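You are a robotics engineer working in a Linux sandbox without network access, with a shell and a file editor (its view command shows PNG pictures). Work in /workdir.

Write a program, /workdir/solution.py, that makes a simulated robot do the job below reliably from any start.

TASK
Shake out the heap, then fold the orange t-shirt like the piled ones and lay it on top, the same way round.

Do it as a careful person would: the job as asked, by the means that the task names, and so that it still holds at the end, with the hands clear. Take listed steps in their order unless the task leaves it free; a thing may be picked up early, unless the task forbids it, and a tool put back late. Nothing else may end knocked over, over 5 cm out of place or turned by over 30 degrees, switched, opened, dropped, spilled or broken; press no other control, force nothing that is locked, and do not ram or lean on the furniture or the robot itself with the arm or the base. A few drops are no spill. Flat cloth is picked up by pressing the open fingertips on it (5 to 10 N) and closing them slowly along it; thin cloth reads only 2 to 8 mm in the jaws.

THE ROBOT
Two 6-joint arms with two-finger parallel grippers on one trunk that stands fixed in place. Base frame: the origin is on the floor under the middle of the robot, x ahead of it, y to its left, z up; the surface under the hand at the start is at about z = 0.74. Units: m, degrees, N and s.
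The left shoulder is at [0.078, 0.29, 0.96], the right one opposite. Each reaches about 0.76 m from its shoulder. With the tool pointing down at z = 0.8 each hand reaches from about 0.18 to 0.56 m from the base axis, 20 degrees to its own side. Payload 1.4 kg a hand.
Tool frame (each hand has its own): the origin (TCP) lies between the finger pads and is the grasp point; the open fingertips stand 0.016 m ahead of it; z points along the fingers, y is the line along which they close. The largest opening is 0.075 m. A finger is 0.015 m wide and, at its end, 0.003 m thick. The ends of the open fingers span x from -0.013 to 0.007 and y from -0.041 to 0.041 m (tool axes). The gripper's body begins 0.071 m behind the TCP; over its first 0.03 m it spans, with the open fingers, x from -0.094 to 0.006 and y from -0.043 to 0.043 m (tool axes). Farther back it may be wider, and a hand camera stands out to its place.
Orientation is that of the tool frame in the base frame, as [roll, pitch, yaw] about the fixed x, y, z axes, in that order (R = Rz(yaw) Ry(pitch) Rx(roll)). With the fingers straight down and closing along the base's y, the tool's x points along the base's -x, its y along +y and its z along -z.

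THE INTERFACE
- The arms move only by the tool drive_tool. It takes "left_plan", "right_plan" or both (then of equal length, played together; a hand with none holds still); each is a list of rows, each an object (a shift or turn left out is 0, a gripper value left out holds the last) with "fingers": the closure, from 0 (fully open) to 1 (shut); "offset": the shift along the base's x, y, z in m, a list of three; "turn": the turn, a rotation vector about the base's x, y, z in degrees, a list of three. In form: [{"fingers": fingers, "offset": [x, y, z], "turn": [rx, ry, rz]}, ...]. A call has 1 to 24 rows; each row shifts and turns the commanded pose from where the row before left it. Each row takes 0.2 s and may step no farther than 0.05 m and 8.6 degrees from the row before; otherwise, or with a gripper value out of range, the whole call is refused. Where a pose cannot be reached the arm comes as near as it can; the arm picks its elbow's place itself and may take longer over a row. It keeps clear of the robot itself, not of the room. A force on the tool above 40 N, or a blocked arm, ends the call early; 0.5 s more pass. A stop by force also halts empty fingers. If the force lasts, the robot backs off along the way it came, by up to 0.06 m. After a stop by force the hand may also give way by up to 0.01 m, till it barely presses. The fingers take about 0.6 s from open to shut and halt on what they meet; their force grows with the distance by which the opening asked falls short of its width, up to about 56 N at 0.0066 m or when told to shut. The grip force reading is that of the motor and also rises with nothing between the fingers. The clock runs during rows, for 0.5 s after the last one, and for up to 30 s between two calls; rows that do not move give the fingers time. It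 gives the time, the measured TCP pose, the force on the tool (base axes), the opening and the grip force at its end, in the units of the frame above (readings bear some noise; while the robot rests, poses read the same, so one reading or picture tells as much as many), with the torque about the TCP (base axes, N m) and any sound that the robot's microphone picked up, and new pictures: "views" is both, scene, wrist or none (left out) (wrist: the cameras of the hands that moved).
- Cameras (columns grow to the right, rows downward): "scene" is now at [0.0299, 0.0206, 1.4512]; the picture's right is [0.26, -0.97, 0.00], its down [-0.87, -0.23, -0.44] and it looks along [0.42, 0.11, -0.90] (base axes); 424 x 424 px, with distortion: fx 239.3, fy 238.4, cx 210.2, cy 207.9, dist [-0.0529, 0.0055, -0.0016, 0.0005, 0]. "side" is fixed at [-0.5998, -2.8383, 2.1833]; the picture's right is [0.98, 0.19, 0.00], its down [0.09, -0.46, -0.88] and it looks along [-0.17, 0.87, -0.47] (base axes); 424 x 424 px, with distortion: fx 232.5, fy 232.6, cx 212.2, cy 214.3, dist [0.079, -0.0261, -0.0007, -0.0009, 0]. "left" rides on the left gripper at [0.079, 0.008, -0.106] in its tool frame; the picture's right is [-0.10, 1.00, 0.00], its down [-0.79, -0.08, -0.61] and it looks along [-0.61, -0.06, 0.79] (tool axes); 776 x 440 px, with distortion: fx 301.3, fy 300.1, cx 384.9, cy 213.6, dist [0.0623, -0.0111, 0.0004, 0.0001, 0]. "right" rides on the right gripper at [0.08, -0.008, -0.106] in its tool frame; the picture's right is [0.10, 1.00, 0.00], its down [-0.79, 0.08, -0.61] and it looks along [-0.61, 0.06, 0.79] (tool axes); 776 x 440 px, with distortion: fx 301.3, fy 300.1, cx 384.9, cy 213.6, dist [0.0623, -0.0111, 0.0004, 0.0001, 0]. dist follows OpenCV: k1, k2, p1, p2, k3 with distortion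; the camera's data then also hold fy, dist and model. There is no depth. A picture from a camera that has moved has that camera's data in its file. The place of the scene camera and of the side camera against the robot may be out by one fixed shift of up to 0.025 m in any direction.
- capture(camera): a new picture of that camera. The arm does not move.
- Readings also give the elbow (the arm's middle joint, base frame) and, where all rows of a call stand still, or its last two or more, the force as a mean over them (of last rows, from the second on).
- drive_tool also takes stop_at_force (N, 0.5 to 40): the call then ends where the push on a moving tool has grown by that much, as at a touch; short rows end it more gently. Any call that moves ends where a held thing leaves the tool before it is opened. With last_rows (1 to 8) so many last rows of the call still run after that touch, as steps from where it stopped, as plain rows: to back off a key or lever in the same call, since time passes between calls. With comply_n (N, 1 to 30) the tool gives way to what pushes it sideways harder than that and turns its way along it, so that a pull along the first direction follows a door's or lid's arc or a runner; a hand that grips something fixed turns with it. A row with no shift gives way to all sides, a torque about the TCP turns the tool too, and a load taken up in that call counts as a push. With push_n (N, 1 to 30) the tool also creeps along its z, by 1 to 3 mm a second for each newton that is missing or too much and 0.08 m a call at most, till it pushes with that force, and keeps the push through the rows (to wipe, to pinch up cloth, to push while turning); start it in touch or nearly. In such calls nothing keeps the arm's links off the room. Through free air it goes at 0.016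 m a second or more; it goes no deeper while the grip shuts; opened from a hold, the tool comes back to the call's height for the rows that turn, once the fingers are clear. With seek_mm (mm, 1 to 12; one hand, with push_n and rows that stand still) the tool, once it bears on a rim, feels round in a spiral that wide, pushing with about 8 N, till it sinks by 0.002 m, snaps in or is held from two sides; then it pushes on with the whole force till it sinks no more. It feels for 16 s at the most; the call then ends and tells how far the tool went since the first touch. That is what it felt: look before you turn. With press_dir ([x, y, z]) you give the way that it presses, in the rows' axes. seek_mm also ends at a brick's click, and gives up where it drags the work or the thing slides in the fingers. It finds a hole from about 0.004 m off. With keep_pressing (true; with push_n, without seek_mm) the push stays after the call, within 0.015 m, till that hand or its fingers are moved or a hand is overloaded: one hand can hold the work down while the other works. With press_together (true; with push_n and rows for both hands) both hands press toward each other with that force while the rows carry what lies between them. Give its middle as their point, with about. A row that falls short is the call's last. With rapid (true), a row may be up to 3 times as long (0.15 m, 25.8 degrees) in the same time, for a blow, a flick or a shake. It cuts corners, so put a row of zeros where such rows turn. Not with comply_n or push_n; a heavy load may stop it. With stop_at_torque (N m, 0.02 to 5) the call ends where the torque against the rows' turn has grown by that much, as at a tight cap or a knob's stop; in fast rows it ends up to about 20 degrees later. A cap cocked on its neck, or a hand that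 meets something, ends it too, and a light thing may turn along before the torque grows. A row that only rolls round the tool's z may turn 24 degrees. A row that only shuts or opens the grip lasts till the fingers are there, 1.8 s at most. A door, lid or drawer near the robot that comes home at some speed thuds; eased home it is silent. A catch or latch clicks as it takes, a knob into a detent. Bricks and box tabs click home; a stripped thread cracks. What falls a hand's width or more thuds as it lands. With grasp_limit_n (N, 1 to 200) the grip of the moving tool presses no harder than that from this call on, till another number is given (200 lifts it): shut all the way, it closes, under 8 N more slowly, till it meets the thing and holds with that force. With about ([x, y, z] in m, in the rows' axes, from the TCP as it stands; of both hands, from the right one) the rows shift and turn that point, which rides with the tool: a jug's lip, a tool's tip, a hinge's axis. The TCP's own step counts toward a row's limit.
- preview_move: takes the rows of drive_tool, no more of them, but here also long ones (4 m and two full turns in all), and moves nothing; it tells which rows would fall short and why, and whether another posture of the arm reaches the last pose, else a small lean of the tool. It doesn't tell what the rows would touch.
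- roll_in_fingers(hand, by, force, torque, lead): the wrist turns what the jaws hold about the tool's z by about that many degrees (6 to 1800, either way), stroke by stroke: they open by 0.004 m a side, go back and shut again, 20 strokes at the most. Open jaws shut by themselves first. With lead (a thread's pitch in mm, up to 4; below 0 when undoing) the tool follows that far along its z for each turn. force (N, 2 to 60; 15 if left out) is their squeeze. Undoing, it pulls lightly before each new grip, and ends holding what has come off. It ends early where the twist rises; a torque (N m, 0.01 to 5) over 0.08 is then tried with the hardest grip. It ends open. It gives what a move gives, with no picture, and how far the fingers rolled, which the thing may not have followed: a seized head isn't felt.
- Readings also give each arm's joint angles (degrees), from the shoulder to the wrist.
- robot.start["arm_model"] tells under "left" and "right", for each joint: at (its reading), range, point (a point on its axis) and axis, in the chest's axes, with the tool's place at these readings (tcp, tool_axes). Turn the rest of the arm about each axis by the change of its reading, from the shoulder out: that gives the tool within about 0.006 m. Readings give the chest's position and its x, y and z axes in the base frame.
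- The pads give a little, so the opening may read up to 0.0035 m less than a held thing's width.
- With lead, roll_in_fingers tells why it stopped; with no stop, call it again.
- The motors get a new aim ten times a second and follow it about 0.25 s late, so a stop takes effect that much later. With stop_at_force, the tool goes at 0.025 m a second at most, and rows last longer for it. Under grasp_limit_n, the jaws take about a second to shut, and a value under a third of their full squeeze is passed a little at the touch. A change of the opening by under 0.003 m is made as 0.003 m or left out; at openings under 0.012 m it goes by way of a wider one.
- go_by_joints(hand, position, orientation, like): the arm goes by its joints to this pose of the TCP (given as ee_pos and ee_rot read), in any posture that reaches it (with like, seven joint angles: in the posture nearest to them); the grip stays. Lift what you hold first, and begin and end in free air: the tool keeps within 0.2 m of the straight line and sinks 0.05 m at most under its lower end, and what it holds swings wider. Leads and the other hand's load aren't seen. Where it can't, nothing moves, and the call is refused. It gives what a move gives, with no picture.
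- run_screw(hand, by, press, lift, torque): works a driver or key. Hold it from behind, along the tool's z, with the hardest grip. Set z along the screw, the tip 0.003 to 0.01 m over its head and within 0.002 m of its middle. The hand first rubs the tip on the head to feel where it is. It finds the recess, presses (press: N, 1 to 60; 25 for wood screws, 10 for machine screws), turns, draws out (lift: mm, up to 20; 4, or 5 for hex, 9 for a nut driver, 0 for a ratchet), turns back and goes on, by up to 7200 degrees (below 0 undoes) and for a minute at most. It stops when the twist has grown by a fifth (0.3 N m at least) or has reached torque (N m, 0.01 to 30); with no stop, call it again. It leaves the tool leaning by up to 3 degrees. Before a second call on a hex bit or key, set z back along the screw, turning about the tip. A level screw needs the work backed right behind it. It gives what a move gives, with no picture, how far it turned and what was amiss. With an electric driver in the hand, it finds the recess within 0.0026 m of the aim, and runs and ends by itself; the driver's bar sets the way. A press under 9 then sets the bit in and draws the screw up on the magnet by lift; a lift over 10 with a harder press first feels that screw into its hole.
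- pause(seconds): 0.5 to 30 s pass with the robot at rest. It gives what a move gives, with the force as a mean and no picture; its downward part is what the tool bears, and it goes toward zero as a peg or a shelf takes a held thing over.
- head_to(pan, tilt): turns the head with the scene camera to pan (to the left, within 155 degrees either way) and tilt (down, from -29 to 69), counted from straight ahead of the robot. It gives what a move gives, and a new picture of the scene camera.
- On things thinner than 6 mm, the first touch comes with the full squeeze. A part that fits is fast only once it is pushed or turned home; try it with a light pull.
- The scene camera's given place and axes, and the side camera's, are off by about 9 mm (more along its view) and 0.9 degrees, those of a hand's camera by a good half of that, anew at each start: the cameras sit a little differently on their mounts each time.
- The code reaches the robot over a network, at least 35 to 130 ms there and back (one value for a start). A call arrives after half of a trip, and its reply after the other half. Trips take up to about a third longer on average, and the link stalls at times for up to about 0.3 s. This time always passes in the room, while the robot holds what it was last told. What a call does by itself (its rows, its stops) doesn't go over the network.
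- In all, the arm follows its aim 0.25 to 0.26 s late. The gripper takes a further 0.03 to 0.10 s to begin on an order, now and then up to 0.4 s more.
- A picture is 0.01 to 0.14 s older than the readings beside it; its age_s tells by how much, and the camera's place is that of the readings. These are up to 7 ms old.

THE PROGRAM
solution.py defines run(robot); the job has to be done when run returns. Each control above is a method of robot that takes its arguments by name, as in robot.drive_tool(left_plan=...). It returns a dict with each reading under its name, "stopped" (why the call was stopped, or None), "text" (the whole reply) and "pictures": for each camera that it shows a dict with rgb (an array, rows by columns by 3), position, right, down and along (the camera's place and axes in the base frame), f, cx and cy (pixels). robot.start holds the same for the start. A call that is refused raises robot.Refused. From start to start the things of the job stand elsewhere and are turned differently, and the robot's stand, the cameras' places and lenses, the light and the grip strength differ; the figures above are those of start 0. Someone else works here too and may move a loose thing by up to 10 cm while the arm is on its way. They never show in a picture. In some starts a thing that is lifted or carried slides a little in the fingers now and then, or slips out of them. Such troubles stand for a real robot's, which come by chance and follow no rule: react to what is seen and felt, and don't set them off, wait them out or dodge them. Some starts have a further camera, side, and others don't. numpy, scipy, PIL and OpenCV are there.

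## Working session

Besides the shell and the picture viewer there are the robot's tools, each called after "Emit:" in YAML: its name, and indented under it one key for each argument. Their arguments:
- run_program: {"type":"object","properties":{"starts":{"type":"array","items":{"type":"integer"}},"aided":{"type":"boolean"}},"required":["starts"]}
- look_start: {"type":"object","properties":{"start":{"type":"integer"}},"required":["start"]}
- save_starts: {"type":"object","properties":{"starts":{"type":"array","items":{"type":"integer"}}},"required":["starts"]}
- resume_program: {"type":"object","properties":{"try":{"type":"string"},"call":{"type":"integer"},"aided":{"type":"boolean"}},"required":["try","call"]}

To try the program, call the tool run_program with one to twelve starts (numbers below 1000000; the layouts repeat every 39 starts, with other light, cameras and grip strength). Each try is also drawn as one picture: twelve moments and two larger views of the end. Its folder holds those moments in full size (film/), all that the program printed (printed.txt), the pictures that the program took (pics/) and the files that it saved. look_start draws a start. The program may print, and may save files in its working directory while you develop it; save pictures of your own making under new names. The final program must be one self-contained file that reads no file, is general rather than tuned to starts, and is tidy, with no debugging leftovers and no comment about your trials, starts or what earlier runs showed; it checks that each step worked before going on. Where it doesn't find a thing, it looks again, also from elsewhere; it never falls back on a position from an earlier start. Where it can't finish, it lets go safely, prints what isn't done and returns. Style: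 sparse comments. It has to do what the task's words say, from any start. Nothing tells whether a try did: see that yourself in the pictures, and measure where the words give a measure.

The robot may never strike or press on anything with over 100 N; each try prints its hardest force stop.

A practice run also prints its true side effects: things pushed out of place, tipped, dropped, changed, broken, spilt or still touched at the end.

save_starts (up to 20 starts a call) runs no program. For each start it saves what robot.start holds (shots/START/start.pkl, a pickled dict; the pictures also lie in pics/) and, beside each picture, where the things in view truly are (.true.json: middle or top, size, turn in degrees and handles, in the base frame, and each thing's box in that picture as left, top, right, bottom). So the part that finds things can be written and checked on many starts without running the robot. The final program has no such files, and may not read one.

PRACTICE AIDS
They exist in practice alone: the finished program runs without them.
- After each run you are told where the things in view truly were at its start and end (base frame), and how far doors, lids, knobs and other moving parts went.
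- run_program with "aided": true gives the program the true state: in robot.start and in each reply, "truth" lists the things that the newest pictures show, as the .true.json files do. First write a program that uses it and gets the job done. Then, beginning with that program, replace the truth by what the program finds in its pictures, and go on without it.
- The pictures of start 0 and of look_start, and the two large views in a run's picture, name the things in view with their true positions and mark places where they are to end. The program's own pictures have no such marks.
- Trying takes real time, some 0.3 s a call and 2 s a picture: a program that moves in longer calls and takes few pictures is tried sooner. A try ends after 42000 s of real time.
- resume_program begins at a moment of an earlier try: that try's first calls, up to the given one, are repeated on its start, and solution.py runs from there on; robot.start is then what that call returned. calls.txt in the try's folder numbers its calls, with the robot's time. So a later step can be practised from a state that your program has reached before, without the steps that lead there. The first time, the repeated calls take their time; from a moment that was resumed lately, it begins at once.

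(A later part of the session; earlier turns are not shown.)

```bash
cd /workdir; cat dev/p3_see.py
```

```text
# ---------------------------------------------------------------- sight

def outline(corners, z, step=.005):
    """Points along a closed line of (along, across) corners, and the normals on its left."""
    points, normals = [], []
    for a, b in zip(corners, np.roll(corners, -1, 0)):
        length = np.linalg.norm(b - a)
        count = max(1, int(length / step))
        points += [[*(a + (b - a) * (i + .5) / count), z] for i in range(count)]
        normals += [vec(a[1] - b[1], b[0] - a[0], 0) / length] * count
    return np.array(points), np.array(normals)


def joined(*outlines):
    return tuple(np.vstack(parts) for parts in zip(*outlines))


# The shirt's frame has its origin in the star on the chest.
HEM, NECK, COLLAR, HALF_WIDTH = -.219, .125, .141, .135
HALF = [(HEM, .135), (-.015, .135), (-.03, .169), (.045, .216), (.103, .113), (.13, .056), (.141, .047),
        (.129, .025)]
SHIRT = np.array(HALF + [(NECK, 0)] + [(a, -b) for a, b in HALF[::-1]])
BACK = SHIRT * (-1, 1)
HALVED = np.maximum(BACK, (-1, -.08))
STAR = np.array([unit(36 * i)[:2] * (.016 if i % 2 else .04) for i in range(10)])
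FOLDED = np.array([(-.083, .062), (-.072, .068), (-.022, .077), (.048, .079), (.066, .075), (.079, .054),
                   (.089, .048), (.083, .03), (.079, 0), (.081, -.02), (.088, -.037), (.078, -.043),
                   (.075, -.062), (.066, -.073), (.05, -.079), (-.064, -.075), (-.077, -.066),
                   (-.083, -.04), (-.087, 0)])
FLAT_EDGES = joined(outline(SHIRT, TABLE + .004), outline(STAR, TABLE + .007))
PILE_EDGES = outline(FOLDED, PILE_TOP - .01)
NEAR_EDGES = tuple(part[PILE_EDGES[0][:, 0] < -.065] for part in PILE_EDGES)
# A colour is its strong channel, its weak one and the least log ratio of the two.
ORANGE, TEAL = (0, 2, .48), (1, 0, .37)
CELL = .002
GRID = np.stack(np.meshgrid(np.arange(.05, .81, CELL), np.arange(-.64, .6, CELL), [0.], indexing='ij'),
                -1)[:, :, 0]
# The ways in which the shirt can lie.
HEAP, FACE_UP, FACE_DOWN, ONE_SIDE_IN, STRIP, PACKET, PILED = range(7)


class View:
    """A picture with its camera."""

    def __init__(self, picture):
        self.position = np.array(picture['position'], float)
        self.axes = np.array([picture[key] for key in ('right', 'down', 'along')], float).T
        self.focal = vec(picture['f'], picture.get('fy', picture['f']))
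        self.centre = vec(picture['cx'], picture['cy'])
        self.lens = picture.get('dist', np.zeros(5))
        self.rgb = cv2.GaussianBlur(picture['rgb'].astype(np.float32), (0, 0), .6) + 3

    def moved(self, change, pivot):
        view, rotation = copy.copy(self), turn(change[3:])
        view.position = pivot + rotation @ (self.position - pivot) + change[:3]
        view.axes = rotation @ self.axes
        return view

    def project(self, points):
        seen = (points - self.position) @ self.axes
        x, y = np.moveaxis(seen[..., :2] / np.maximum(seen[..., 2:], 1e-3), -1, 0)
        k1, k2, p1, p2 = self.lens[:4]
        r = np.minimum(x * x + y * y, 3)
        gain = 1 + k1 * r + k2 * r * r
        return self.centre + self.focal * np.stack([x * gain + 2 * p1 * x * y + p2 * (r + 2 * x * x),
                                                    y * gain + 2 * p2 * x * y + p1 * (r + 2 * y * y)], -1)

    def sample(self, points):
        pixels = self.project(points).astype(np.float32)
        return cv2.remap(self.rgb, pixels, None, cv2.INTER_LINEAR, borderValue=(np.nan,) * 3)

    def tint(self, colour, points):
        """By how much the colour passes its test at the points, allowing for glare, and its chroma."""
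        rgb = self.sample(points)
        strong, weak = rgb[..., colour[0]], rgb[..., colour[1]]
        return np.log(strong / weak) + np.clip(strong / 130 - 1.83, 0, 1) - colour[2], strong - weak

    def cover(self, colour, z):
        """Over GRID at height z: 1 where the colour shows, -1 where another does, 0 where unseen."""
        return np.nan_to_num(np.sign(self.tint(colour, GRID + UP * z)[0]))

    def hide(self, balls):
        """Blanks what these balls of an arm may cover."""
        hidden = np.zeros(self.rgb.shape[:2], np.uint8)
        sizes = (RADII + .015) * self.focal[0] / ((balls - self.position) @ self.axes[:, 2])
        for centre, size in zip(self.project(balls), sizes):
            cv2.circle(hidden, centre.round().astype(int).tolist(), int(np.clip(size, 1, 200)), 1, -1)
        self.rgb[hidden > 0] = np.nan

    def ends(self, colour, points, normals, reach):
        """Where the colour ends along each normal: which were found, and how far out."""
        offsets = np.linspace(-reach, reach, 41)
        level, chroma = self.tint(colour, points[:, None] + normals[:, None] * offsets[:, None])
        width = int(np.clip(.05 / reach, 2, 8))
        crossing = (level[:, :-2 * width] > 0) & (level[:, 2 * width:] < 0)
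        drop = np.where(crossing, np.nan_to_num(chroma[:, :-2 * width] - chroma[:, 2 * width:]), 0)
        middle = offsets[width:-width]
        best = middle[(drop * (1 - .5 * np.abs(middle) / reach)).argmax(1)]
        weight = np.maximum(drop, 0) ** 2 * (np.abs(middle - best[:, None]) < .004)
        return drop.max(1) > 12, (weight @ middle) / (weight.sum(1) + 1e-9)

    def edges(self, colour, points, normals, reach):
        """The same ends in the picture: which were found, their pixels, the pixel normals."""
        found, offsets = self.ends(colour, points, normals, reach)
        spots = points + normals * offsets[:, None]
        pixels = self.project(spots)
        tangent = self.project(spots + np.cross(UP, normals) * 1e-3) - pixels
        return found, pixels[found], (tangent[:, ::-1] * vec(1, -1) / np.sqrt(dot(tangent, tangent)))[found]


class HandCamera:
    """A hand's camera, set right on its mount by the open fingertips that it shows."""

    def __init__(self, picture, tip, attitude, opening):
        view, ends, seen = View(picture), self.ends(tip, attitude, opening), []
        for column, row in view.project(ends).round().astype(int):
            patch = view.rgb[row - 45:row + 45, column - 35:column + 35]
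            behind, finger = np.median(patch[:8].reshape(-1, 3), 0), patch[-8:].reshape(-1, 3)
            finger = finger[np.argsort(finger.sum(1))[:100]].mean(0)
            dark = biggest((patch - (behind + finger) / 2) @ (behind - finger) < 0)
            top = dark.any(1).argmax()
            seen.append([column - 35 + np.nonzero(dark[top:top + 3])[1].mean(), row - 45 + top] if top
                        else [np.nan] * 2)
        self.shift = np.zeros(3)
        if np.isfinite(seen).all():
            fit = least_squares(lambda x: np.r_[(view.project(ends - attitude @ x * .005) - seen).ravel(), x],
                                np.zeros(3))
            if fit.cost < 15:
                self.shift = fit.x * .005

    @staticmethod
    def ends(tip, attitude, opening):
        return tip + np.outer([-1, 1], attitude[:, 1] * (opening / 2 + .0025)) + attitude[:, 0] * .004

    def view(self, picture, tip, attitude, opening):
        """The picture's view, with the gripper blanked."""
        view = View(picture)
        view.position += attitude @ self.shift
        rows, columns = np.indices(view.rgb.shape[:2])
        flare = 1.3 if opening > .02 else .85
        for (column, row), outward in zip(view.project(self.ends(tip, attitude, opening)), (-1, 1)):
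            down, out = rows - row + 8, (columns - column) * outward
            view.rgb[(down > 120) | (down > 0) & (out > -12 - .15 * down) & (out < 10 + flare * down)] = np.nan
        return view


def biggest(mask):
    count, labels, stats, _ = cv2.connectedComponentsWithStats(mask.astype(np.uint8), connectivity=4)
    return labels == 1 + stats[1:, 4].argmax() if count > 1 else mask


def island(mask):
    """The biggest patch that does not run out over the border, as woodwork and floor do."""
    _, labels = cv2.connectedComponents(np.pad(mask, 1, constant_values=True).astype(np.uint8), connectivity=4)
    return biggest(mask & (labels != labels[0, 0])[1:-1, 1:-1])


def drawn(corners, frame):
    cells = (frame.world(np.c_[corners, np.zeros(len(corners))]) - GRID[0, 0])[:, 1::-1] / CELL
    mask = np.zeros(GRID.shape[:2], np.uint8)
    return cv2.fillPoly(mask, [np.round(cells * 16).astype(np.int32)], 1, shift=4) > 0


def overlap(a, b):
    return (a & b).sum() / max((a | b).sum(), 1)


def adjust(views, things, reaches=(.02, .012, .008, .006), freedom=(.03, .03, 10)):
    """Fits cameras and things to the edges seen.

    views: (view, pivot, spread of its six errors); things: (colour, edges, frame).
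    """
    def state(x):
        cameras, places = x[:6 * len(views)].reshape(-1, 6), x[6 * len(views):].reshape(-1, 3)
        return ([view.moved(c * spread, pivot) for (view, pivot, spread), c in zip(views, cameras)],
                [frame.moved(*(p * freedom)) for (_, _, frame), p in zip(things, places)])

    def misfit(x):
        cameras, frames = state(x)
        return np.concatenate([x] + [
            dot(cameras[i].project(frames[j].world(things[j][1][0][found])) - pixels, normals)[:, 0]
            * 200 / cameras[i].rgb.shape[1] for i, j, (found, pixels, normals) in matches])

    x = np.zeros(6 * len(views) + 3 * len(things))
    for reach in reaches:
        cameras, frames = state(x)
        matches = [(i, j, camera.edges(colour, frames[j].world(points), normals @ frames[j].axes, reach))
                   for i, camera in enumerate(cameras) for j, (colour, (points, normals), _) in enumerate(things)]
        x = least_squares(misfit, x, loss='soft_l1', xtol=1e-3, max_nfev=12).x
    return state(x)


def locate(view, colour, edges, frame, reaches=(.02, .012, .008, .006)):
    return adjust([(view, view.position, np.zeros(6))], [(colour, edges, frame)], reaches)[1][0]


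def silhouette(points, normals, eye, radius):
    """Where the eye sees a rounded edge end, without the far stretches that it only grazes."""
    rays = points - eye
    slant = dot(rays, normals) / -rays[:, 2:]
    keep = slant[:, 0] < 1
    return (points + normals * radius * (np.hypot(slant, 1) - 1))[keep], normals[keep]


def best_turn(mask, corners, middle):
    angle = max(range(-180, 180, 4), key=lambda a: overlap(mask, drawn(corners, Frame(*middle[:2], a))))
    return Frame(*middle[:2], angle)


def collar_shading(view, frame):
    """How uneven the pile's top looks where the frame puts the collar."""
    along, across = np.meshgrid(np.arange(.015, .066, .003), np.arange(-.036, .037, .003))
    shade = np.log(view.sample(frame.world(np.dstack([along, across, 0 * along + PILE_TOP]))).sum(-1))
    return np.nan_to_num(np.abs(cv2.Laplacian(cv2.GaussianBlur(shade, (0, 0), 1), -1))[2:-2, 2:-2]).mean()


def find_pile(view):
    top = biggest(view.cover(TEAL, PILE_TOP - .01) > 0)
    if not .018 < top.sum() * CELL ** 2 < .032:
        return None
    rough = best_turn(top, FOLDED, GRID[top].mean(0))
    rough = max((rough.moved(angle=angle) for angle in (0, 90, 180, -90)), key=lambda f: collar_shading(view, f))
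    pile = locate(view, TEAL, PILE_EDGES, rough)
    return Frame(pile.x, pile.y, (pile.angle + 180) % 360 - 180)


def find_star(view, pile):
    """Where the star of the shirt on the pile lies in the pile's frame, or None if it does not show."""
    z = PILE_TOP + .031
    rgb, orange = view.sample(GRID + UP * z), (view.cover(ORANGE, z) > 0) & drawn(1.2 * FOLDED, pile)
    if not orange.any():
        return None
    seen = np.where(orange, -1., rgb[..., 2] > .5 * np.median(rgb[orange, 0]))

    def pattern(frame):
        return 2. * drawn(.95 * STAR, frame) - drawn(1.4 * STAR, frame)

    star = pile(0, 0) + offset_between(pattern(pile), seen)
    found = pattern(Frame(*star[:2], pile.angle))
    return pile.local(star)[:2] if seen[found > 0].mean() - seen[found < 0].mean() > .7 else None


def shoulder_slope(view, pile, middle):
    """How steeply the far edge of the shirt on the pile rises toward the right, or None if it does not show."""
    across = np.linspace(-.055, .055, 21)
    points = np.array([pile(.075, middle + b, PILE_TOP + .016) for b in across])
    found, offsets = view.ends(ORANGE, points, points * 0 + pile.axes[0], .045)
    return -np.polyfit(across[found], offsets[found], 1)[0] if found.sum() > 10 else None


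class Shirt:
    """What a view shows of the shirt on the table."""

    def __init__(self, view):
        # The smaller its outline, the more layers it has and the higher its edges lie.
        area = island(view.cover(ORANGE, TABLE + .007) > 0).sum() * CELL ** 2
        self.view, self.rise = view, .013 if area < .035 else .005 if area < .056 else 0
        self.cloth = island(view.cover(ORANGE, TABLE + .007 + self.rise) > 0)
        self.mask = binary_fill_holes(self.cloth)
        self.area = self.mask.sum() * CELL ** 2
        star = biggest(self.mask & ~self.cloth)
        self.star = GRID[star].mean(0) if .0009 < star.sum() * CELL ** 2 < .003 else None

    def state(self, angle):
        """How it lies, if a folded body is turned nearly by angle."""
        if self.star is not None:
            return FACE_UP if self.spread() else HEAP
        if not self.rise:
            back = self.face_down()
            if self.edge(back, .16, 1) - self.edge(back, .16, -1) > .22:
                return FACE_DOWN if overlap(self.mask, drawn(BACK, back)) > .72 else HEAP
            return ONE_SIDE_IN if overlap(self.mask, drawn(HALVED, self.half_folded(angle))) > .72 else HEAP
        _, length, width = self.box(angle)
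        if self.area < .85 * 4 * length * width or not .05 < width < .095:
            return HEAP
        return STRIP if length > .145 else PACKET if .07 < length < .11 else HEAP

    def spread(self):
        """Its frame if it lies open with the front up and the collar away from the robot."""
        if self.star is None:
            return None
        frame = locate(self.view, ORANGE, FLAT_EDGES, best_turn(self.mask, SHIRT, self.star))
        return frame if overlap(self.mask, drawn(SHIRT, frame)) > .75 and abs(frame.angle) < 50 else None

    def face_down(self):
        """Its frame, with the first axis toward the hem, when the collar is toward the robot."""
        frames = [self.cover_by(BACK, angle) for angle in range(-19, 30, 3)]
        return self.refit(max(frames, key=lambda frame: overlap(self.mask, drawn(BACK, frame))))

    def half_folded(self, angle):
        """The same frame, turned nearly by angle, when the right side is folded in."""
        return self.refit(self.cover_by(HALVED, angle), -1)

    def cover_by(self, corners, angle):
        """The frame at that angle in which these corners cover it best."""
        frame = Frame(.4, 0, angle)
        frame = Frame(*(frame(0, 0) + GRID[self.mask].mean(0) - GRID[drawn(corners, frame)].mean(0))[:2], angle)
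        return Frame(*(frame(0, 0) + offset_between(drawn(corners, frame) * 1., self.mask * 1.))[:2], angle)

    def refit(self, back, folded=0):
        """The frame of the face-down shirt, fitted to its body's edges except on the folded side."""
        points, normals = outline(SHIRT, TABLE + .004)
        keep = (points[:, 0] > -.19) & (np.abs(points[:, 1]) < .136) & (-points[:, 1] * folded < .06)
        return locate(self.view, ORANGE, (points[keep], normals[keep]), back.moved(angle=180)).moved(angle=-180)

    def changed(self, view):
        """The share of its area by which a later view differs, apart from a margin along its outline."""
        cover = view.cover(ORANGE, TABLE + .007 + self.rise)
        gone = (cover < 0) & (distance_transform_edt(self.cloth) > 5)
        come = island(cover > 0) & (distance_transform_edt(~self.mask) > 5)
        return max(gone.sum(), come.sum()) / self.mask.sum()

    def rim(self):
        """The points and normals of its outline."""
        contours, _ = cv2.findContours(self.mask.astype(np.uint8), cv2.RETR_EXTERNAL, cv2.CHAIN_APPROX_NONE)
        corners = cv2.approxPolyDP(max(contours, key=len), 1, True)[::-1, 0]
        points, normals = outline(GRID[corners[:, 1], corners[:, 0], :2], TABLE + .004 + self.rise)
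        return points + normals * CELL / 2, normals

    def align(self, view, tip):
        """The view of a hand with a fingertip on the table at tip, moved to agree with this one, and how well."""
        drop = UP * (TABLE + .002 - tip[2])
        view, tip = view.moved(np.r_[drop, 0, 0, 0], tip), tip + drop
        near = view.cover(ORANGE, TABLE + .004 + self.rise) * (np.linalg.norm(GRID[..., :2] - tip[:2], axis=-1) < .08)
        shift = -offset_between(self.mask * 2. - 1, near)
        rim = self.rim()
        if self.rise:
            rim = silhouette(*rim, view.position + shift, .6 * self.rise)
        view = adjust([(view.moved(np.r_[shift, 0, 0, 0], tip), tip + shift, vec(.01, .01, .001, 4, 4, 4))],
                      [(ORANGE, rim, Frame(0, 0, 0))], (.03, .025, .02, .012, .008), 0)[0][0]
        seen = np.isfinite(view.sample(rim[0] + rim[1] * vec(-.006, .006)[:, None, None])).all((0, 2))
        return view, view.edges(ORANGE, *rim, .006)[0][seen].mean() if seen.any() else 0

    def corners(self, bearing):
        """The frame midway between two grips that lie far out at that bearing to each side, and half their distance."""
        points, normals = self.rim()
        spots = (points - normals * .012)[::2]
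        ahead, across, _ = np.moveaxis(spots[:, None] - spots, -1, 0)
        beyond = np.abs(spots[:, 0] - spots[:, 0].clip(.27, .62))
        left, right = (spots @ unit(side * bearing) - 5 * beyond for side in (1, -1))
        score = left[:, None] + right - (np.abs(ahead) > .45 * across) - (across < .08) - (across > .28)
        left, right = spots[list(np.unravel_index(score.argmax(), score.shape))]
        x, y, _ = left - right
        return Frame(*(left + right)[:2] / 2, np.degrees(np.arctan2(-x, y))), max(np.hypot(x, y) / 2, .045)

    def follow(self, view, back, side, expected):
        """Where the frame back has gone in a later view, going by the outline of the side left lying."""
        points, normals = self.rim()
        points, normals = back.local(points), normals @ back.axes.T
        keep = side * points[:, 1] < np.where(points[:, 0] < -.1, .03, -.02)
        return locate(view, ORANGE, (points[keep], normals[keep]), expected, (.03, .02, .012, .008))

    def cuff(self, back, side):
        """The outermost point of a sleeve."""
        cells = back.local(GRID[self.mask])[:, :2]
        cells = cells[cells[:, 0] < .03]
        return cells[side * cells[:, 1] >= np.percentile(side * cells[:, 1], 99.7)].mean(0)

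    def shoulder(self, back, side, widest, inset):
        """A place that far inside the upper seam of a sleeve, as far out as the sleeve allows."""
        across = side * min(widest, abs(self.cuff(back, side)[1]) - .017)
        return vec(self.reach(back, across, -1) + .004 + inset * .87, across - side * inset * .5)

    def edge(self, frame, along, side):
        """How far the cloth goes to that side at this place on the first axis."""
        return self.reach(frame.moved(angle=90), -along, side)

    def reach(self, frame, across, sign):
        """How far the cloth goes toward the collar (sign 1) or the hem (sign -1) on that line."""
        cells = frame.local(GRID[self.mask])
        along = cells[np.abs(cells[:, 1] - across) < .008, 0] * sign
        return sign * np.percentile(along, 99.5) if len(along) else 0.

    def box(self, angle):
        """The middle of the folded shirt, turned nearly by angle, with its half length and half width."""
        cells = GRID[self.mask]
        frame = Frame(*cells.mean(0)[:2], angle)
        for _ in range(3):
            local = frame.local(cells)
            stations = np.linspace(*np.percentile(local[:, 0], [12, 85]), 9)
            sides = np.array([np.percentile(local[np.abs(local[:, 0] - a) < .006, 1], [0, 100]) for a in stations])
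            slope, across = np.polyfit(stations, sides.mean(1), 1)
            ends = np.percentile(local[np.abs(local[:, 1]) < .06, 0], [.3, 99.7])
            frame = frame.moved(ends.mean(), across, np.degrees(slope))
        return frame, np.ptp(ends) / 2, np.diff(sides).mean() / 2


def offset_between(first, second, reach=35):
    """How far the second cover of GRID puts a thing from where the first one does."""
    score = cv2.matchTemplate(first.astype(np.float32), second[reach:-reach, reach:-reach].astype(np.float32),
                              cv2.TM_CCORR)
    shifts = reach - np.stack(np.indices(score.shape), -1).reshape(-1, 2)
    return np.r_[shifts[(score.ravel() - .3 * dot(shifts, shifts)[:, 0]).argmax()] * CELL, 0]
```

```bash
cd /workdir; cat dev/p4_job.py
```

```text
# ---------------------------------------------------------------- the job

GAZES = ((-8, 62), (-22, 58), (8, 58))
TRAY_HALF_WIDTH = .115
CREASE_AT_SHOULDER, CREASE_AT_HEM = .08, .053
PINCH_OPENING, HEM_OPENING, FOLD_OPENING = .04, .05, .056
INSET = .01
LEFT_REACH = .78
STAR_ON_PILE, SQUARE_SLOPE = (-.015, .003), .05
PATS = ((-.025, 0), (-.048, .018), (-.048, -.018))
MOST_STEPS = 20


def crease_of(back, side):
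    """The line along which a side is folded, from the shoulder toward the hem."""
    slant = np.degrees((CREASE_AT_HEM - CREASE_AT_SHOULDER) / .28)
    return back.moved(-.08, side * CREASE_AT_SHOULDER, side * slant)


def pair(frame, z, half, pitch, attitude):
    """Both hands across the frame, half to each side and pitched together; attitude(side) is a hand's own."""
    both = turn([0, 0, frame.angle]) @ turn([0, -pitch, 0])
    return {hand: (frame(0, SIDE[hand] * half, z), both @ attitude(SIDE[hand])) for hand in HANDS}


def by_corners(frame, height, half, pitch, spread, tilt=10):
    """Hands at two corners of an edge; spread turns their jaws from inward (0) to outward (1)."""
    return pair(frame, FLOOR + height, half, pitch,
                lambda side: turn([-side * tilt, 0, 0]) @ facing(90 + side * (50 * spread - 25)))


def flanking(frame, z, half, pitch=0, tilt=60, roll=0):
    """Hands tilted in from the two sides, one finger over the other; roll turns an end over toward the robot."""
    return pair(frame, z, half, pitch, lambda side: facing(0, 0, -side * tilt) @ turn([0, 0, side * roll]))


def astride(frame, z, half, pitch):
    """Hands side by side that close along the first axis; the right one, its bulk below, is the more upright."""
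    return pair(frame, z, half, pitch, lambda side: facing(-90, 42 if side > 0 else -27))


def arch(start, end, height):
    """Poses on an arch from one to the other."""
    return [{hand: (tip + (end[hand][0] - tip) * (1 - np.cos(np.pi * share)) / 2
                    + UP * height * np.sin(np.pi * share),
                    turn(turn_between(attitude, end[hand][1]) * share) @ attitude)
             for hand, (tip, attitude) in start.items()} for share in np.linspace(0, 1, 7)[1:]]


def span(hand, tip):
    """How far out from its base the arm has to reach."""
    return np.linalg.norm((tip - BASES[hand])[:2])


def reaching(hand, tip, heading):
    """The attitude nearest to that heading in which the hand gets to a place on the table."""
    way, far = tip - BASES[hand], span(hand, tip)
    return facing(np.interp(far, (.55, .7), (heading, np.degrees(np.arctan2(way[1], way[0])))),
                  np.interp(far, (.4, .55, .7), (5, 20, 48)))


def within_reach(frame, half):
    """The frame, drawn toward the left shoulder until the left hand gets to its place in it."""
    tip = frame(0, half)
    return Frame(*(frame(0, 0) - (tip - BASES['left']) * max(1 - LEFT_REACH / span('left', tip), 0))[:2], frame.angle)


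class Job:
    def __init__(self, robot):
        self.robot, self.arms = robot, Arms(robot)
        self.gaze, self.camera_shift, self.camera_turn = None, np.zeros(3), np.eye(3)
        self.scene = self.shirt = self.pile = self.cameras = None
        self.state, self.angle, self.misses, self.bias = HEAP, 0, 0, dict.fromkeys(HANDS, np.zeros(3))

    # -- looking

    def view(self, reading):
        view = View(reading['pictures']['scene'])
        view.position, view.axes = view.position + self.camera_shift, view.axes @ self.camera_turn
        return view

    def bare_view(self):
        """The head's latest view, without the arms."""
        view = self.view(self.arms.reading)
        for hand in HANDS:
            view.hide(Posture(hand, *self.arms.pose(hand)).balls)
        return view

    def see(self, scene):
        """Finds the shirt and the pile, and returns whether both show."""
        self.scene, self.shirt, pile = scene, Shirt(scene), find_pile(scene)
        if self.state >= PACKET and scene.cover(ORANGE, PILE_TOP + .016)[drawn(FOLDED, self.pile)].mean() > 0:
            self.state = PILED
            return True
        if pile is None or self.shirt.area < .01:
            return False
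        self.pile = self.arms.pile = pile
        state = self.shirt.state(self.angle)
        # What looks more folded than one step can have made it is a heap.
        self.state = state if state <= max(self.state, FACE_UP) + 1 else HEAP
        return True

    def look(self):
        self.arms.park()
        for gaze in GAZES:
            reading = (self.robot.capture(camera='scene') if gaze == self.gaze
                       else self.robot.head_to(pan=gaze[0], tilt=gaze[1]))
            self.gaze = gaze
            if self.see(self.view(reading)):
                return
        raise Failed('the shirt and the pile are not both in sight')

    def calibrate(self):
        """Sets the head's camera right by what the hands' cameras see from close by."""
        arms, scene, shirt = self.arms, self.scene, self.shirt.spread()
        left = ((shirt(-.02, 0, .79), facing(shirt.angle, -10)) if shirt
                else (GRID[self.shirt.mask].mean(0) + UP * .84, facing(0, -10)))
        arms.travel(arms.arrange({'left': left, 'right': (self.pile(0, 0, .83), facing(self.pile.angle, -10))}),
                    rest=1, views='wrist')
        self.cameras = {hand: HandCamera(*arms.sight(hand)) for hand in HANDS}
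        views = [(self.cameras[hand].view(*arms.sight(hand)), arms.pose(hand)[0], vec(.004, .004, .004, 3, 3, 3))
                 for hand in HANDS]
        shift = offset_between(scene.cover(ORANGE, TABLE + .005), views[0][0].cover(ORANGE, TABLE + .005))
        rough = scene.moved(np.r_[shift, 0, 0, 0], scene.position)
        self.see(rough)
        things = [(ORANGE, FLAT_EDGES, self.shirt.spread()), (TEAL, PILE_EDGES, self.pile)]
        cameras, _ = adjust([(rough, rough.position, vec(.02, .02, .02, .7, .7, .7))] + views,
                            [thing for thing in things if thing[2]], (.025, .02, .012, .008, .006))
        self.camera_shift = cameras[0].position - scene.position
        self.camera_turn = scene.axes.T @ cameras[0].axes
        arms.go(arms.arrange(shifted(arms.aim, UP * .07)))

    def standing(self, hand):
        """The true pose of the pressing fingertips, going by the cloth's edges in the hand's picture."""
        picture, tip, attitude, opening = self.arms.sight(hand)
        view = self.cameras[hand].view(picture, tip, attitude, opening)
        true, agreement = self.shirt.align(view, jaws({hand: (tip, attitude)}, -opening)[hand][0])
        rotation = true.axes @ view.axes.T
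        seen = true.position + rotation @ (tip - view.position)
        sure = agreement >= .8 and np.linalg.norm(seen - tip) <= .032
        if self.state == PACKET:
            ray = (tip - view.position) / np.linalg.norm(tip - view.position)
            if ray[2] > -.6:  # a grazing view of a thick edge tells no distance
                level = ray * (1, 1, 0) / np.linalg.norm(ray[:2])
                seen -= level * (level @ (seen - tip))
            sure &= np.linalg.norm((seen - tip)[:2]) < .015
        return (seen, rotation @ attitude) if sure else (vec(*(tip - self.bias[hand])[:2], seen[2]), attitude)

    def overhang(self, back, side, goal):
        """How far the crease lies outside its place, at the hem (left hand) and at the shoulder (right hand)."""
        view = self.bare_view()
        crease, excess = crease_of(self.shirt.follow(view, back, side, goal), side), {}
        for hand, stretch in (('left', (.19, .27)), ('right', (-.02, .04))):
            points = np.array([crease(along, 0, TABLE + .012) for along in np.linspace(*stretch, 15)])
            found, offsets = view.ends(ORANGE, points, points * 0 + side * crease.axes[1], .04)
            excess[hand] = np.median(offsets[found]) if found.sum() > 3 else 0.
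        return excess

    def landing(self):
        """How far the held shirt lies ahead of its place on the pile and to the left, and its turn (radians)."""
        scene = self.view(self.arms.reading)
        for view in (self.peek(), scene):
            star = find_star(view, self.pile)
            if star is not None:
                slope = shoulder_slope(view, self.pile, star[1]) if view is not scene else None
                return *(star - STAR_ON_PILE) * (1, .65), 0 if slope is None else slope - SQUARE_SLOPE
        return 0, 0, 0

    def peek(self):
        """The right hand's view when it stands up on the fold that it holds, set right by the pile's near edge."""
        arms, held = self.arms, dict(self.arms.aim)
        upright = held['right'][0] + UP * .005, facing(self.pile.angle - 90, -32, 10)
        arms.carry(*arms.chain({**held, 'right': upright}), rest=1, views='wrist')
        view, tip = self.cameras['right'].view(*arms.sight('right')), arms.pose('right')[0]
        arms.carry(held)
        return adjust([(view, tip, vec(.006, .006, .003, 3, 3, 3))], [(TEAL, NEAR_EDGES, self.pile)], freedom=0)[0][0]

    def tray_rim(self):
        """How far to the left the pile's tray goes where the shirt is folded."""
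        return max(self.pile(x - self.pile.x, TRAY_HALF_WIDTH)[1] for x in (.36, .46))

    def berth(self):
        """Where the star of the open shirt can lie clear of the tray."""
        y = max(self.tray_rim() + .235, .095)
        return Frame(np.interp(y, (.1, .15), (.4, .418)), y, 5)

    # -- handling

    def aims(self, wish):
        return self.arms.arrange(shifted(wish, self.bias))

    def carry(self, *wishes, **options):
        self.arms.carry(*map(self.aims, wishes), **options)

    def swing(self, *wishes, **options):
        """Carries with as little turning of the wrists as the wishes allow."""
        self.arms.carry(*self.arms.chain(*(shifted(wish, self.bias) for wish in wishes)), **options)

    def set_down(self, poses, opening, force, dips=None):
        """Presses the open fingertips on the table at these places, and returns the poses that it took.

        The jaws are brought to these slopes (degrees along the tool's y) if any are given.
        """
        arms, places = self.arms, {hand: tip for hand, (tip, _) in poses.items()}
        clear = UP * (.025 + 1.5 * self.shirt.rise)
        arms.travel(arms.arrange(shifted(parted(poses, .025), UP * .11)))
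        ways, self.bias = [shifted(poses, clear + UP * .005)], dict.fromkeys(HANDS, np.zeros(3))
        for tries in range(3):
            arms.go(*ways, openings=[opening])
            arms.press(poses, force, views='wrist' if tries else 'both')
            if not tries and self.shirt.changed(self.bare_view()) > .06:
                raise Missed('the shirt does not lie where it was seen')
            better, right = {}, True
            for hand, pose in poses.items():
                aim, attitude = sunk(hand, pose, arms.pose(hand)[0][2] - .001)
                tip, true = self.standing(hand)
                self.bias[hand] = arms.pose(hand)[0] - tip
                miss = (places[hand] - tip)[:2]
                slope = np.cross(UP, true[:, 1]) * (np.degrees(true[2, 1]) - dips[hand] if dips else 0)
                right &= np.linalg.norm(miss) < .005 and np.linalg.norm(slope) < 2
                better[hand] = aim + vec(*miss, 0), turn(slope) @ attitude
            if right or tries == 2:
                return poses
            poses, ways = better, [shifted(arms.aim, clear), shifted(better, clear - UP * .007)]

    def take(self, wish):
        """Pinches up the shirt at its edge with both hands, the outer fingers lower, and returns their poses."""
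        poses = self.arms.arrange(wish, shifted(wish, UP * .04), level=True)
        middle, dip = GRID[self.shirt.mask].mean(0), 1.5 + self.misses
        dips = {hand: dip * np.sign((middle - tip)[:2] @ attitude[:2, 1]) for hand, (tip, attitude) in poses.items()}
        self.set_down({hand: (tip, attitude @ turn([dips[hand] * attitude[2, 2], 0, 0]))
                       for hand, (tip, attitude) in poses.items()}, PINCH_OPENING, 6 + self.misses, dips)
        self.arms.pinch(PINCH_OPENING)
        if not all(self.arms.holding(.0009)):
            raise Missed('the fingers got no hold of the shirt')
        return poses

    def straddle(self, wish, opening, *others, level=False):
        """Sets the lower fingertips of tilted jaws on the table at the wished places; the others are reached too."""
        fitted = self.arms.arrange(jaws(wish, opening), jaws(shifted(wish, UP * .04), opening), *others, level=level)
        poses = jaws({hand: (wish[hand][0], fitted[hand][1]) for hand in HANDS}, opening)
        return self.arms.grounded(self.set_down(poses, opening, 3), opening)

    def slide(self, starts, ends):
        """Presses the fingertips on the cloth at the starts, and slides it to the ends."""
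        arms = self.arms
        first, last = (arms.arrange({hand: (tip + UP * .003, reaching(hand, tip, 0)) for hand, tip in tips.items()})
                       for tips in (starts, ends))
        arms.travel(arms.arrange(shifted(first, UP * .1)))
        arms.go(shifted(first, UP * .03), openings=[.015])
        arms.press(first, 3)
        arms.go({hand: pressing(hand, vec(*tip[:2], arms.pose(hand)[0][2]), attitude, 3)
                 for hand, (tip, attitude) in last.items()}, speed=.025, stop_at_force=25)
        arms.go(*(shifted({hand: arms.pose(hand) for hand in HANDS}, UP * rise) for rise in (.015, .1)), speed=.1)

    def put_down(self):
        """Lowers whatever the hands still hold on to the free table, and lets go."""
        arms = self.arms
        arms.ease()
        if any(arms.holding()):
            middle = np.mean([tip for tip, _ in arms.aim.values()], 0)
            stops = [vec(*middle[:2], min(FLOOR + .05, middle[2]))]
            if middle[2] > .95 or middle[1] < self.tray_rim() + .08:
                berth, high = self.berth(), max(middle[2], 1.05)
                stops = [vec(*middle[:2], high), berth(-.07, 0, high), berth(.14, 0, FLOOR + .05)]
            arms.go(*arms.chain(*(shifted(arms.aim, stop - middle) for stop in stops)), speed=.1)
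        arms.let_go()

    # -- the steps

    def shake_out(self):
        """Lifts the shirt by its hem corners, or a heap by two corners of its outline, and shakes it out."""
        self.draw_out()
        shirt = self.shirt.spread()
        if shirt:
            grip, half = shirt.moved(HEM + .009), HALF_WIDTH - .011
            held, lifted = self.take(by_corners(grip, 0, half, 0, 0, 0)), grip.moved(.1)
        else:
            grip, half = self.shirt.corners((50, 50, 130, 90)[self.misses])
            tips = {hand: grip(0, side * half, FLOOR) for hand, side in SIDE.items()}
            held, lifted = self.take({h: (tip, reaching(h, tip, 0)) for h, tip in tips.items()}), self.berth()
        half += .006
        self.shake_and_lay(half, shifted(held, UP * .05 + grip.axes[0] * .01),
                           by_corners(grip.toward(lifted, .6), .15, half, 10, .3),
                           by_corners(lifted, .26, half, 30, .6))

    def draw_out(self):
        """Draws the shirt away from the trunk if the hands have no room at its near edge."""
        shirt, middle = self.shirt.spread(), GRID[self.shirt.mask].mean(0)
        if shirt and min(shirt(HEM, across)[0] for across in (-.125, .125)) < (.25 if self.misses else .27):
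            start, half = shirt.moved(.06), .1
            goal = Frame(.51, (shirt.y + self.berth().y) / 2, shirt.angle / 3).moved(.06)
        elif not shirt and middle[0] < .32:
            (start, half), goal = self.shirt.corners(50), self.berth().moved(.1)
        else:
            return
        self.slide(*({hand: frame(0, SIDE[hand] * half, FLOOR) for hand in HANDS} for frame in (start, goal)))
        self.look()

    def shake_and_lay(self, half, *lift):
        """Lifts the held shirt, shakes it and lays it face down, the collar toward the robot."""
        arms, place, length = self.arms, self.berth().moved(-COLLAR), COLLAR - HEM - .009

        def holding(along, height, pitch=45, spread=.8):
            return by_corners(place.moved(along), height, half, pitch, spread)

        self.carry(*lift, holding(.08, length + .05), speed=.2)
        high = self.aims(holding(.08, length + .08))
        low = shifted(high, -UP * .045)
        arms.play([high, low] * 3 + [low] * 2, rapid=True)
        self.carry(holding(-.03, length + .025), speed=.12)
        self.carry(*(holding(along, height, pitch, 1) for along, height, pitch in (
            (-.02, length - .015, 45), (.05, length - .08, 35), (length - .16, .15, 15), (length - .07, .07, 5),
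            (length - .01, .014, 5))), speed=.15)
        arms.play([arms.aim] * 2, openings=[.03])
        combed = shifted(arms.aim, {hand: vec(.035, SIDE[hand] * .035, 0) @ place.axes for hand in HANDS})
        arms.go(*(arms.arrange(shifted(parted(combed, out), UP * up)) for out, up in ((0, 0), (.01, .03), (.02, .1))),
                speed=.1)

    def smooth(self):
        """Strokes both sleeves outward, and so draws the shirt to where both hands can fold it."""
        back = self.shirt.face_down()
        goal = Frame(min(back.x, .42), back.y, back.angle)
        self.slide({hand: back(*self.shirt.cuff(back, side) + (.003, -side * .022), FLOOR)
                    for hand, side in SIDE.items()},
                   {hand: goal(-.045, side * .205, FLOOR) for hand, side in SIDE.items()})

    def fold_right(self):
        back, rim = self.shirt.face_down(), self.tray_rim()
        self.fold_side(back, -1, max(back.y - max(rim + .15, np.clip(rim + .19, .055, .07)), 0))

    def fold_left(self):
        back = self.shirt.half_folded(self.angle)
        self.fold_side(back, 1, max(self.tray_rim() + .165 - back(-.08, 0)[1], 0))

    def fold_side(self, back, side, shift):
        """Draws the shirt outward by shift at a hem corner and a sleeve, and lays that side over the back."""
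        hem = self.shirt.reach(back, side * .11, 1) - .02
        widest = .2 if side < 0 else np.clip(.26 - back(-.06, 0)[1], .15, .2)
        spots = {'left': vec(hem, self.shirt.edge(back, hem, side) - side * INSET),
                 'right': self.shirt.shoulder(back, side, widest, INSET)}
        headings = {'left': back.angle, 'right': back.angle + (55 if side > 0 else -45)}
        held = self.take({hand: (back(*spot, FLOOR), reaching(hand, back(*spot), headings[hand]))
                          for hand, spot in spots.items()})
        goal = back.moved(0, side * shift)
        crease = crease_of(goal, side)
        places = {hand: crease.local(goal(*spot))[:2] * vec(1, side) for hand, spot in spots.items()}
        lengths = {hand: radius - (.047 if side > 0 and hand == 'right' else .035)
                   for hand, (_, radius) in places.items()}
        laid = {'left': turn(crease.axes[0] * side * 45) @ held['left'][1],
                'right': turn(-goal.axes[1] * 20) @ facing(goal.angle - side * 55)}
        sleeve_lift = (np.interp(goal(*spots['right'])[1] - self.tray_rim(), (-.04, -.01), (.06, 0))
                       + (.04 if side * shift > .01 else 0))

        def holding(out, up, share):
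            poses = {}
            for hand, (along, radius) in places.items():
                radius = np.interp(out, (-1, 1), (lengths[hand], radius))
                height = .02 + max(up * radius, sleeve_lift if hand == 'right' and out >= 0 else 0)
                poses[hand] = (crease(along, side * out * radius, FLOOR + height),
                               turn(turn_between(held[hand][1], laid[hand]) * share) @ held[hand][1])
            return poses

        self.carry(shifted(held, UP * .012), holding(1, 0, 0), holding(.6, .35, .15), holding(0, .65, .55),
                   holding(-.5, .4, .9), holding(-1, 0, 1), speed=.1, views='scene')
        for _ in range(3):
            excess = self.overhang(back, side, goal)
            if max(excess.values()) < .004:
                break
            for hand in HANDS:
                lengths[hand] = min(lengths[hand] + np.clip(1.8 * excess[hand], -.008, .04), .135)
            self.carry(holding(-1, 0, 1), speed=.05, views='scene')
        self.arms.let_go()
        self.angle = goal.angle

    def fold_hem(self):
        """Clasps the hem from both sides and carries it over on to the shoulders."""
        arms, (strip, length, _) = self.arms, self.shirt.box(self.angle)
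        along = min(self.shirt.reach(strip, across, 1) for across in (-.04, .04)) - .018
        right, left = (self.shirt.edge(strip, along - .005, side) for side in (-1, 1))
        grip, half = strip.moved(along, (left + right) / 2), (left - right) / 2 + .012
        wish = flanking(grip, FLOOR, half)
        start = self.straddle(wish, HEM_OPENING, jaws(shifted(parted(wish, .025 - half), UP * .005), .02))
        under = arms.wedge(shifted(parted(start, .04 - half), UP * .003), HEM_OPENING)
        arms.gather(under, parted(under, -.02), HEM_OPENING)
        if not all(arms.holding(.0012)):
            raise Missed('the fingers got no hold of the hem')
        start = self.aims(flanking(grip, FLOOR + .02, .018))
        over, laid = (self.aims(flanking(strip.moved(.046 - length), FLOOR + height, half, 15, 50, 112))
                      for height, half in ((.065, .018), (.04, .043)))
        arms.carry(start, *map(arms.arrange, arch(start, over, .068)), speed=.12)
        arms.carry(laid, speed=.04)
        arms.unclasp(-strip.axes[0] * .035 + UP * .004)
        self.angle = strip.angle

    def stack(self):
        """Lifts the folded shirt by its fold and lays it on the pile."""
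        packet, length, _ = self.shirt.box(self.angle)
        right, left = (self.shirt.edge(packet, length - .03, side) for side in (-1, 1))
        grip, half = packet.moved(0, (left + right) / 2), max((left - right) / 2 - .027, .045)
        right, left = (self.shirt.reach(grip, side * half, 1) for side in (-1, 1))
        grip = grip.moved((left + right) / 2, 0, np.degrees((right - left) / 2 / half)).moved(.01)
        pitch = np.interp(span('right', grip(0, -half)), (.51, .56), (-15, -9))
        start = self.straddle(astride(grip, FLOOR, half, pitch), FOLD_OPENING, level=True)
        self.arms.gather(start, shifted(start, -grip.axes[0] * .037), FOLD_OPENING)
        if not all(self.arms.holding(.0052 - .001 * self.misses)):
            raise Missed('the fingers got no hold of the fold')
        half, high = half + .004, PILE_TOP + 2 * length + .005
        self.swing(*(astride(grip.moved(along), z, half, pitch) for along, z, pitch in (
            (-.045, FLOOR + .025, -10), (-.06, FLOOR + .08, -10), (-.105, FLOOR + .15, 0), (-.105, high, 10))),
            speed=.12, views='scene')
        pile = find_pile(self.view(self.arms.reading))
        if pile and np.linalg.norm(self.pile.local(pile(0, 0))) > .008:
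            self.pile = self.arms.pile = pile
        self.drape(grip.moved(-.105), half, length, high)

    def drape(self, start, half, length, high):
        """Sets the hanging collar down on the pile and draws the fold back, so that the front comes up."""
        over, end, skew = within_reach(self.pile.moved(.065, -.005), half), self.pile.moved(.036 - length, -.005), 0
        # Far out the left hand lies nearly level, and needs more room above the pile.
        low = PILE_TOP + np.interp(span('left', end(0, half)), (.64, .72), (.028, .04))

        def holding(share, z):
            frame = over.toward(end, share)
            along_cloth = share * frame.axes[0] - (1 - share) * UP
            return shifted(astride(frame, z, half, 62 - 10 * share),
                           {hand: along_cloth * skew * SIDE[hand] for hand in HANDS})

        ways = [astride(start.toward(over, share), high, half, 10 + 52 * share) for share in (.25, .5, .75)]
        for tries_left in (2, 1, 0):
            down = [holding(0, high - .045), holding(.5, PILE_TOP + length - .006), holding(1, low)]
            self.swing(*ways, holding(0, high), speed=.13)
            self.swing(*down, speed=.08, views='scene')
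            ahead, aside, turned = self.landing()
            # One hand held back against the other turns the shirt, and also moves it to the side.
            more = np.clip(skew + .045 * turned, -.014, .014) - skew
            shift = np.clip(.45 * more - aside, -.015, .015)
            better = within_reach(over.moved(np.clip(-ahead, 0, .02), shift), half)
            gain = over.local(better(0, 0))[0]
            if gain < .008 and max(abs(aside), abs(aside + .07 * turned)) < .014 or not tries_left:
                break
            ways, over, end, skew = down[1::-1], better, end.moved(gain, shift), skew + more
        if ahead > .004:
            end = end.moved(-min(ahead, .02))
            self.swing(holding(1, low), speed=.04)
        self.arms.play([shifted(self.arms.aim, UP * rise) for rise in (0, .005, .01)], openings=[.03])
        self.arms.let_go()

    def pat(self):
        """Pats the shirt on the pile smooth, toward its fold."""
        arms = self.arms
        wishes = [{'right': (self.pile(*spot, PILE_TOP + .007), facing(self.pile.angle, -10))} for spot in PATS]
        arms.travel(arms.arrange(shifted(wishes[0], UP * .11)))
        for wish in wishes:
            down = arms.arrange(wish, shifted(wish, UP * .06), level=True)
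            arms.go(shifted(down, UP * .06), openings=[.056])
            arms.go(down, speed=.025, rest=1, stop_at_force=20)
            arms.go(shifted(down, UP * .06), speed=.08)
        arms.go(arms.arrange(shifted(wishes[-1], UP * .11)))

    # -- the whole

    def attempt(self, step):
        """Takes the step, lets go safely if it fails, and looks at what has come of it."""
        try:
            step()
        except Missed:
            self.arms.ease()
            self.arms.let_go()
        except Failed:
            self.put_down()
        self.look()

    def following(self, step):
        """The step that the shirt needs next."""
        if self.state == FACE_DOWN:
            return self.fold_right if step in (self.smooth, self.fold_right) else self.smooth
        return {ONE_SIDE_IN: self.fold_left, STRIP: self.fold_hem, PACKET: self.stack}.get(self.state, self.shake_out)

    def flaws(self):
        """What is amiss with the shirt on the pile."""
        scene = self.scene
        beyond = (np.abs(self.pile.local(GRID)[..., :2]) - FOLDED.max(0)).max(-1)
        shirt = island((scene.cover(ORANGE, PILE_TOP + .008) > 0) & (scene.cover(ORANGE, PILE_TOP + .022) > 0))
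        faults = {'the shirt sticks out beyond the pile': (beyond[shirt] > .02).sum() > 10,
                  'the shirt does not cover the pile': (beyond[scene.cover(TEAL, PILE_TOP) > 0] < -.025).sum() > 10,
                  'the front of the shirt does not show on top': find_star(scene, self.pile) is None}
        return [fault for fault, found in faults.items() if found]

    def do(self):
        """Does the job and returns what is amiss."""
        self.look()
        self.calibrate()
        self.look()
        step = self.shake_out
        for _ in range(MOST_STEPS):
            self.attempt(step)
            if self.state == PILED:
                self.attempt(self.pat)
                return self.flaws()
            last, step = step, self.following(step)
            self.misses = self.misses + 1 if step == last else 0
            if self.misses > 3:
                break
        raise Failed(f"the step '{step.__name__.replace('_', ' ')}' does not work")

    def give_up(self):
        for step in (self.put_down, self.arms.park):
            with suppress(Failed, self.robot.Refused):
                step()


def run(robot):
    job = Job(robot)
    try:
        flaws = job.do()
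    except (Failed, robot.Refused) as error:
        job.give_up()
        flaws = [f'the shirt is not folded and on the pile ({error})']
    for flaw in flaws:
        print('Not done:', flaw)
```

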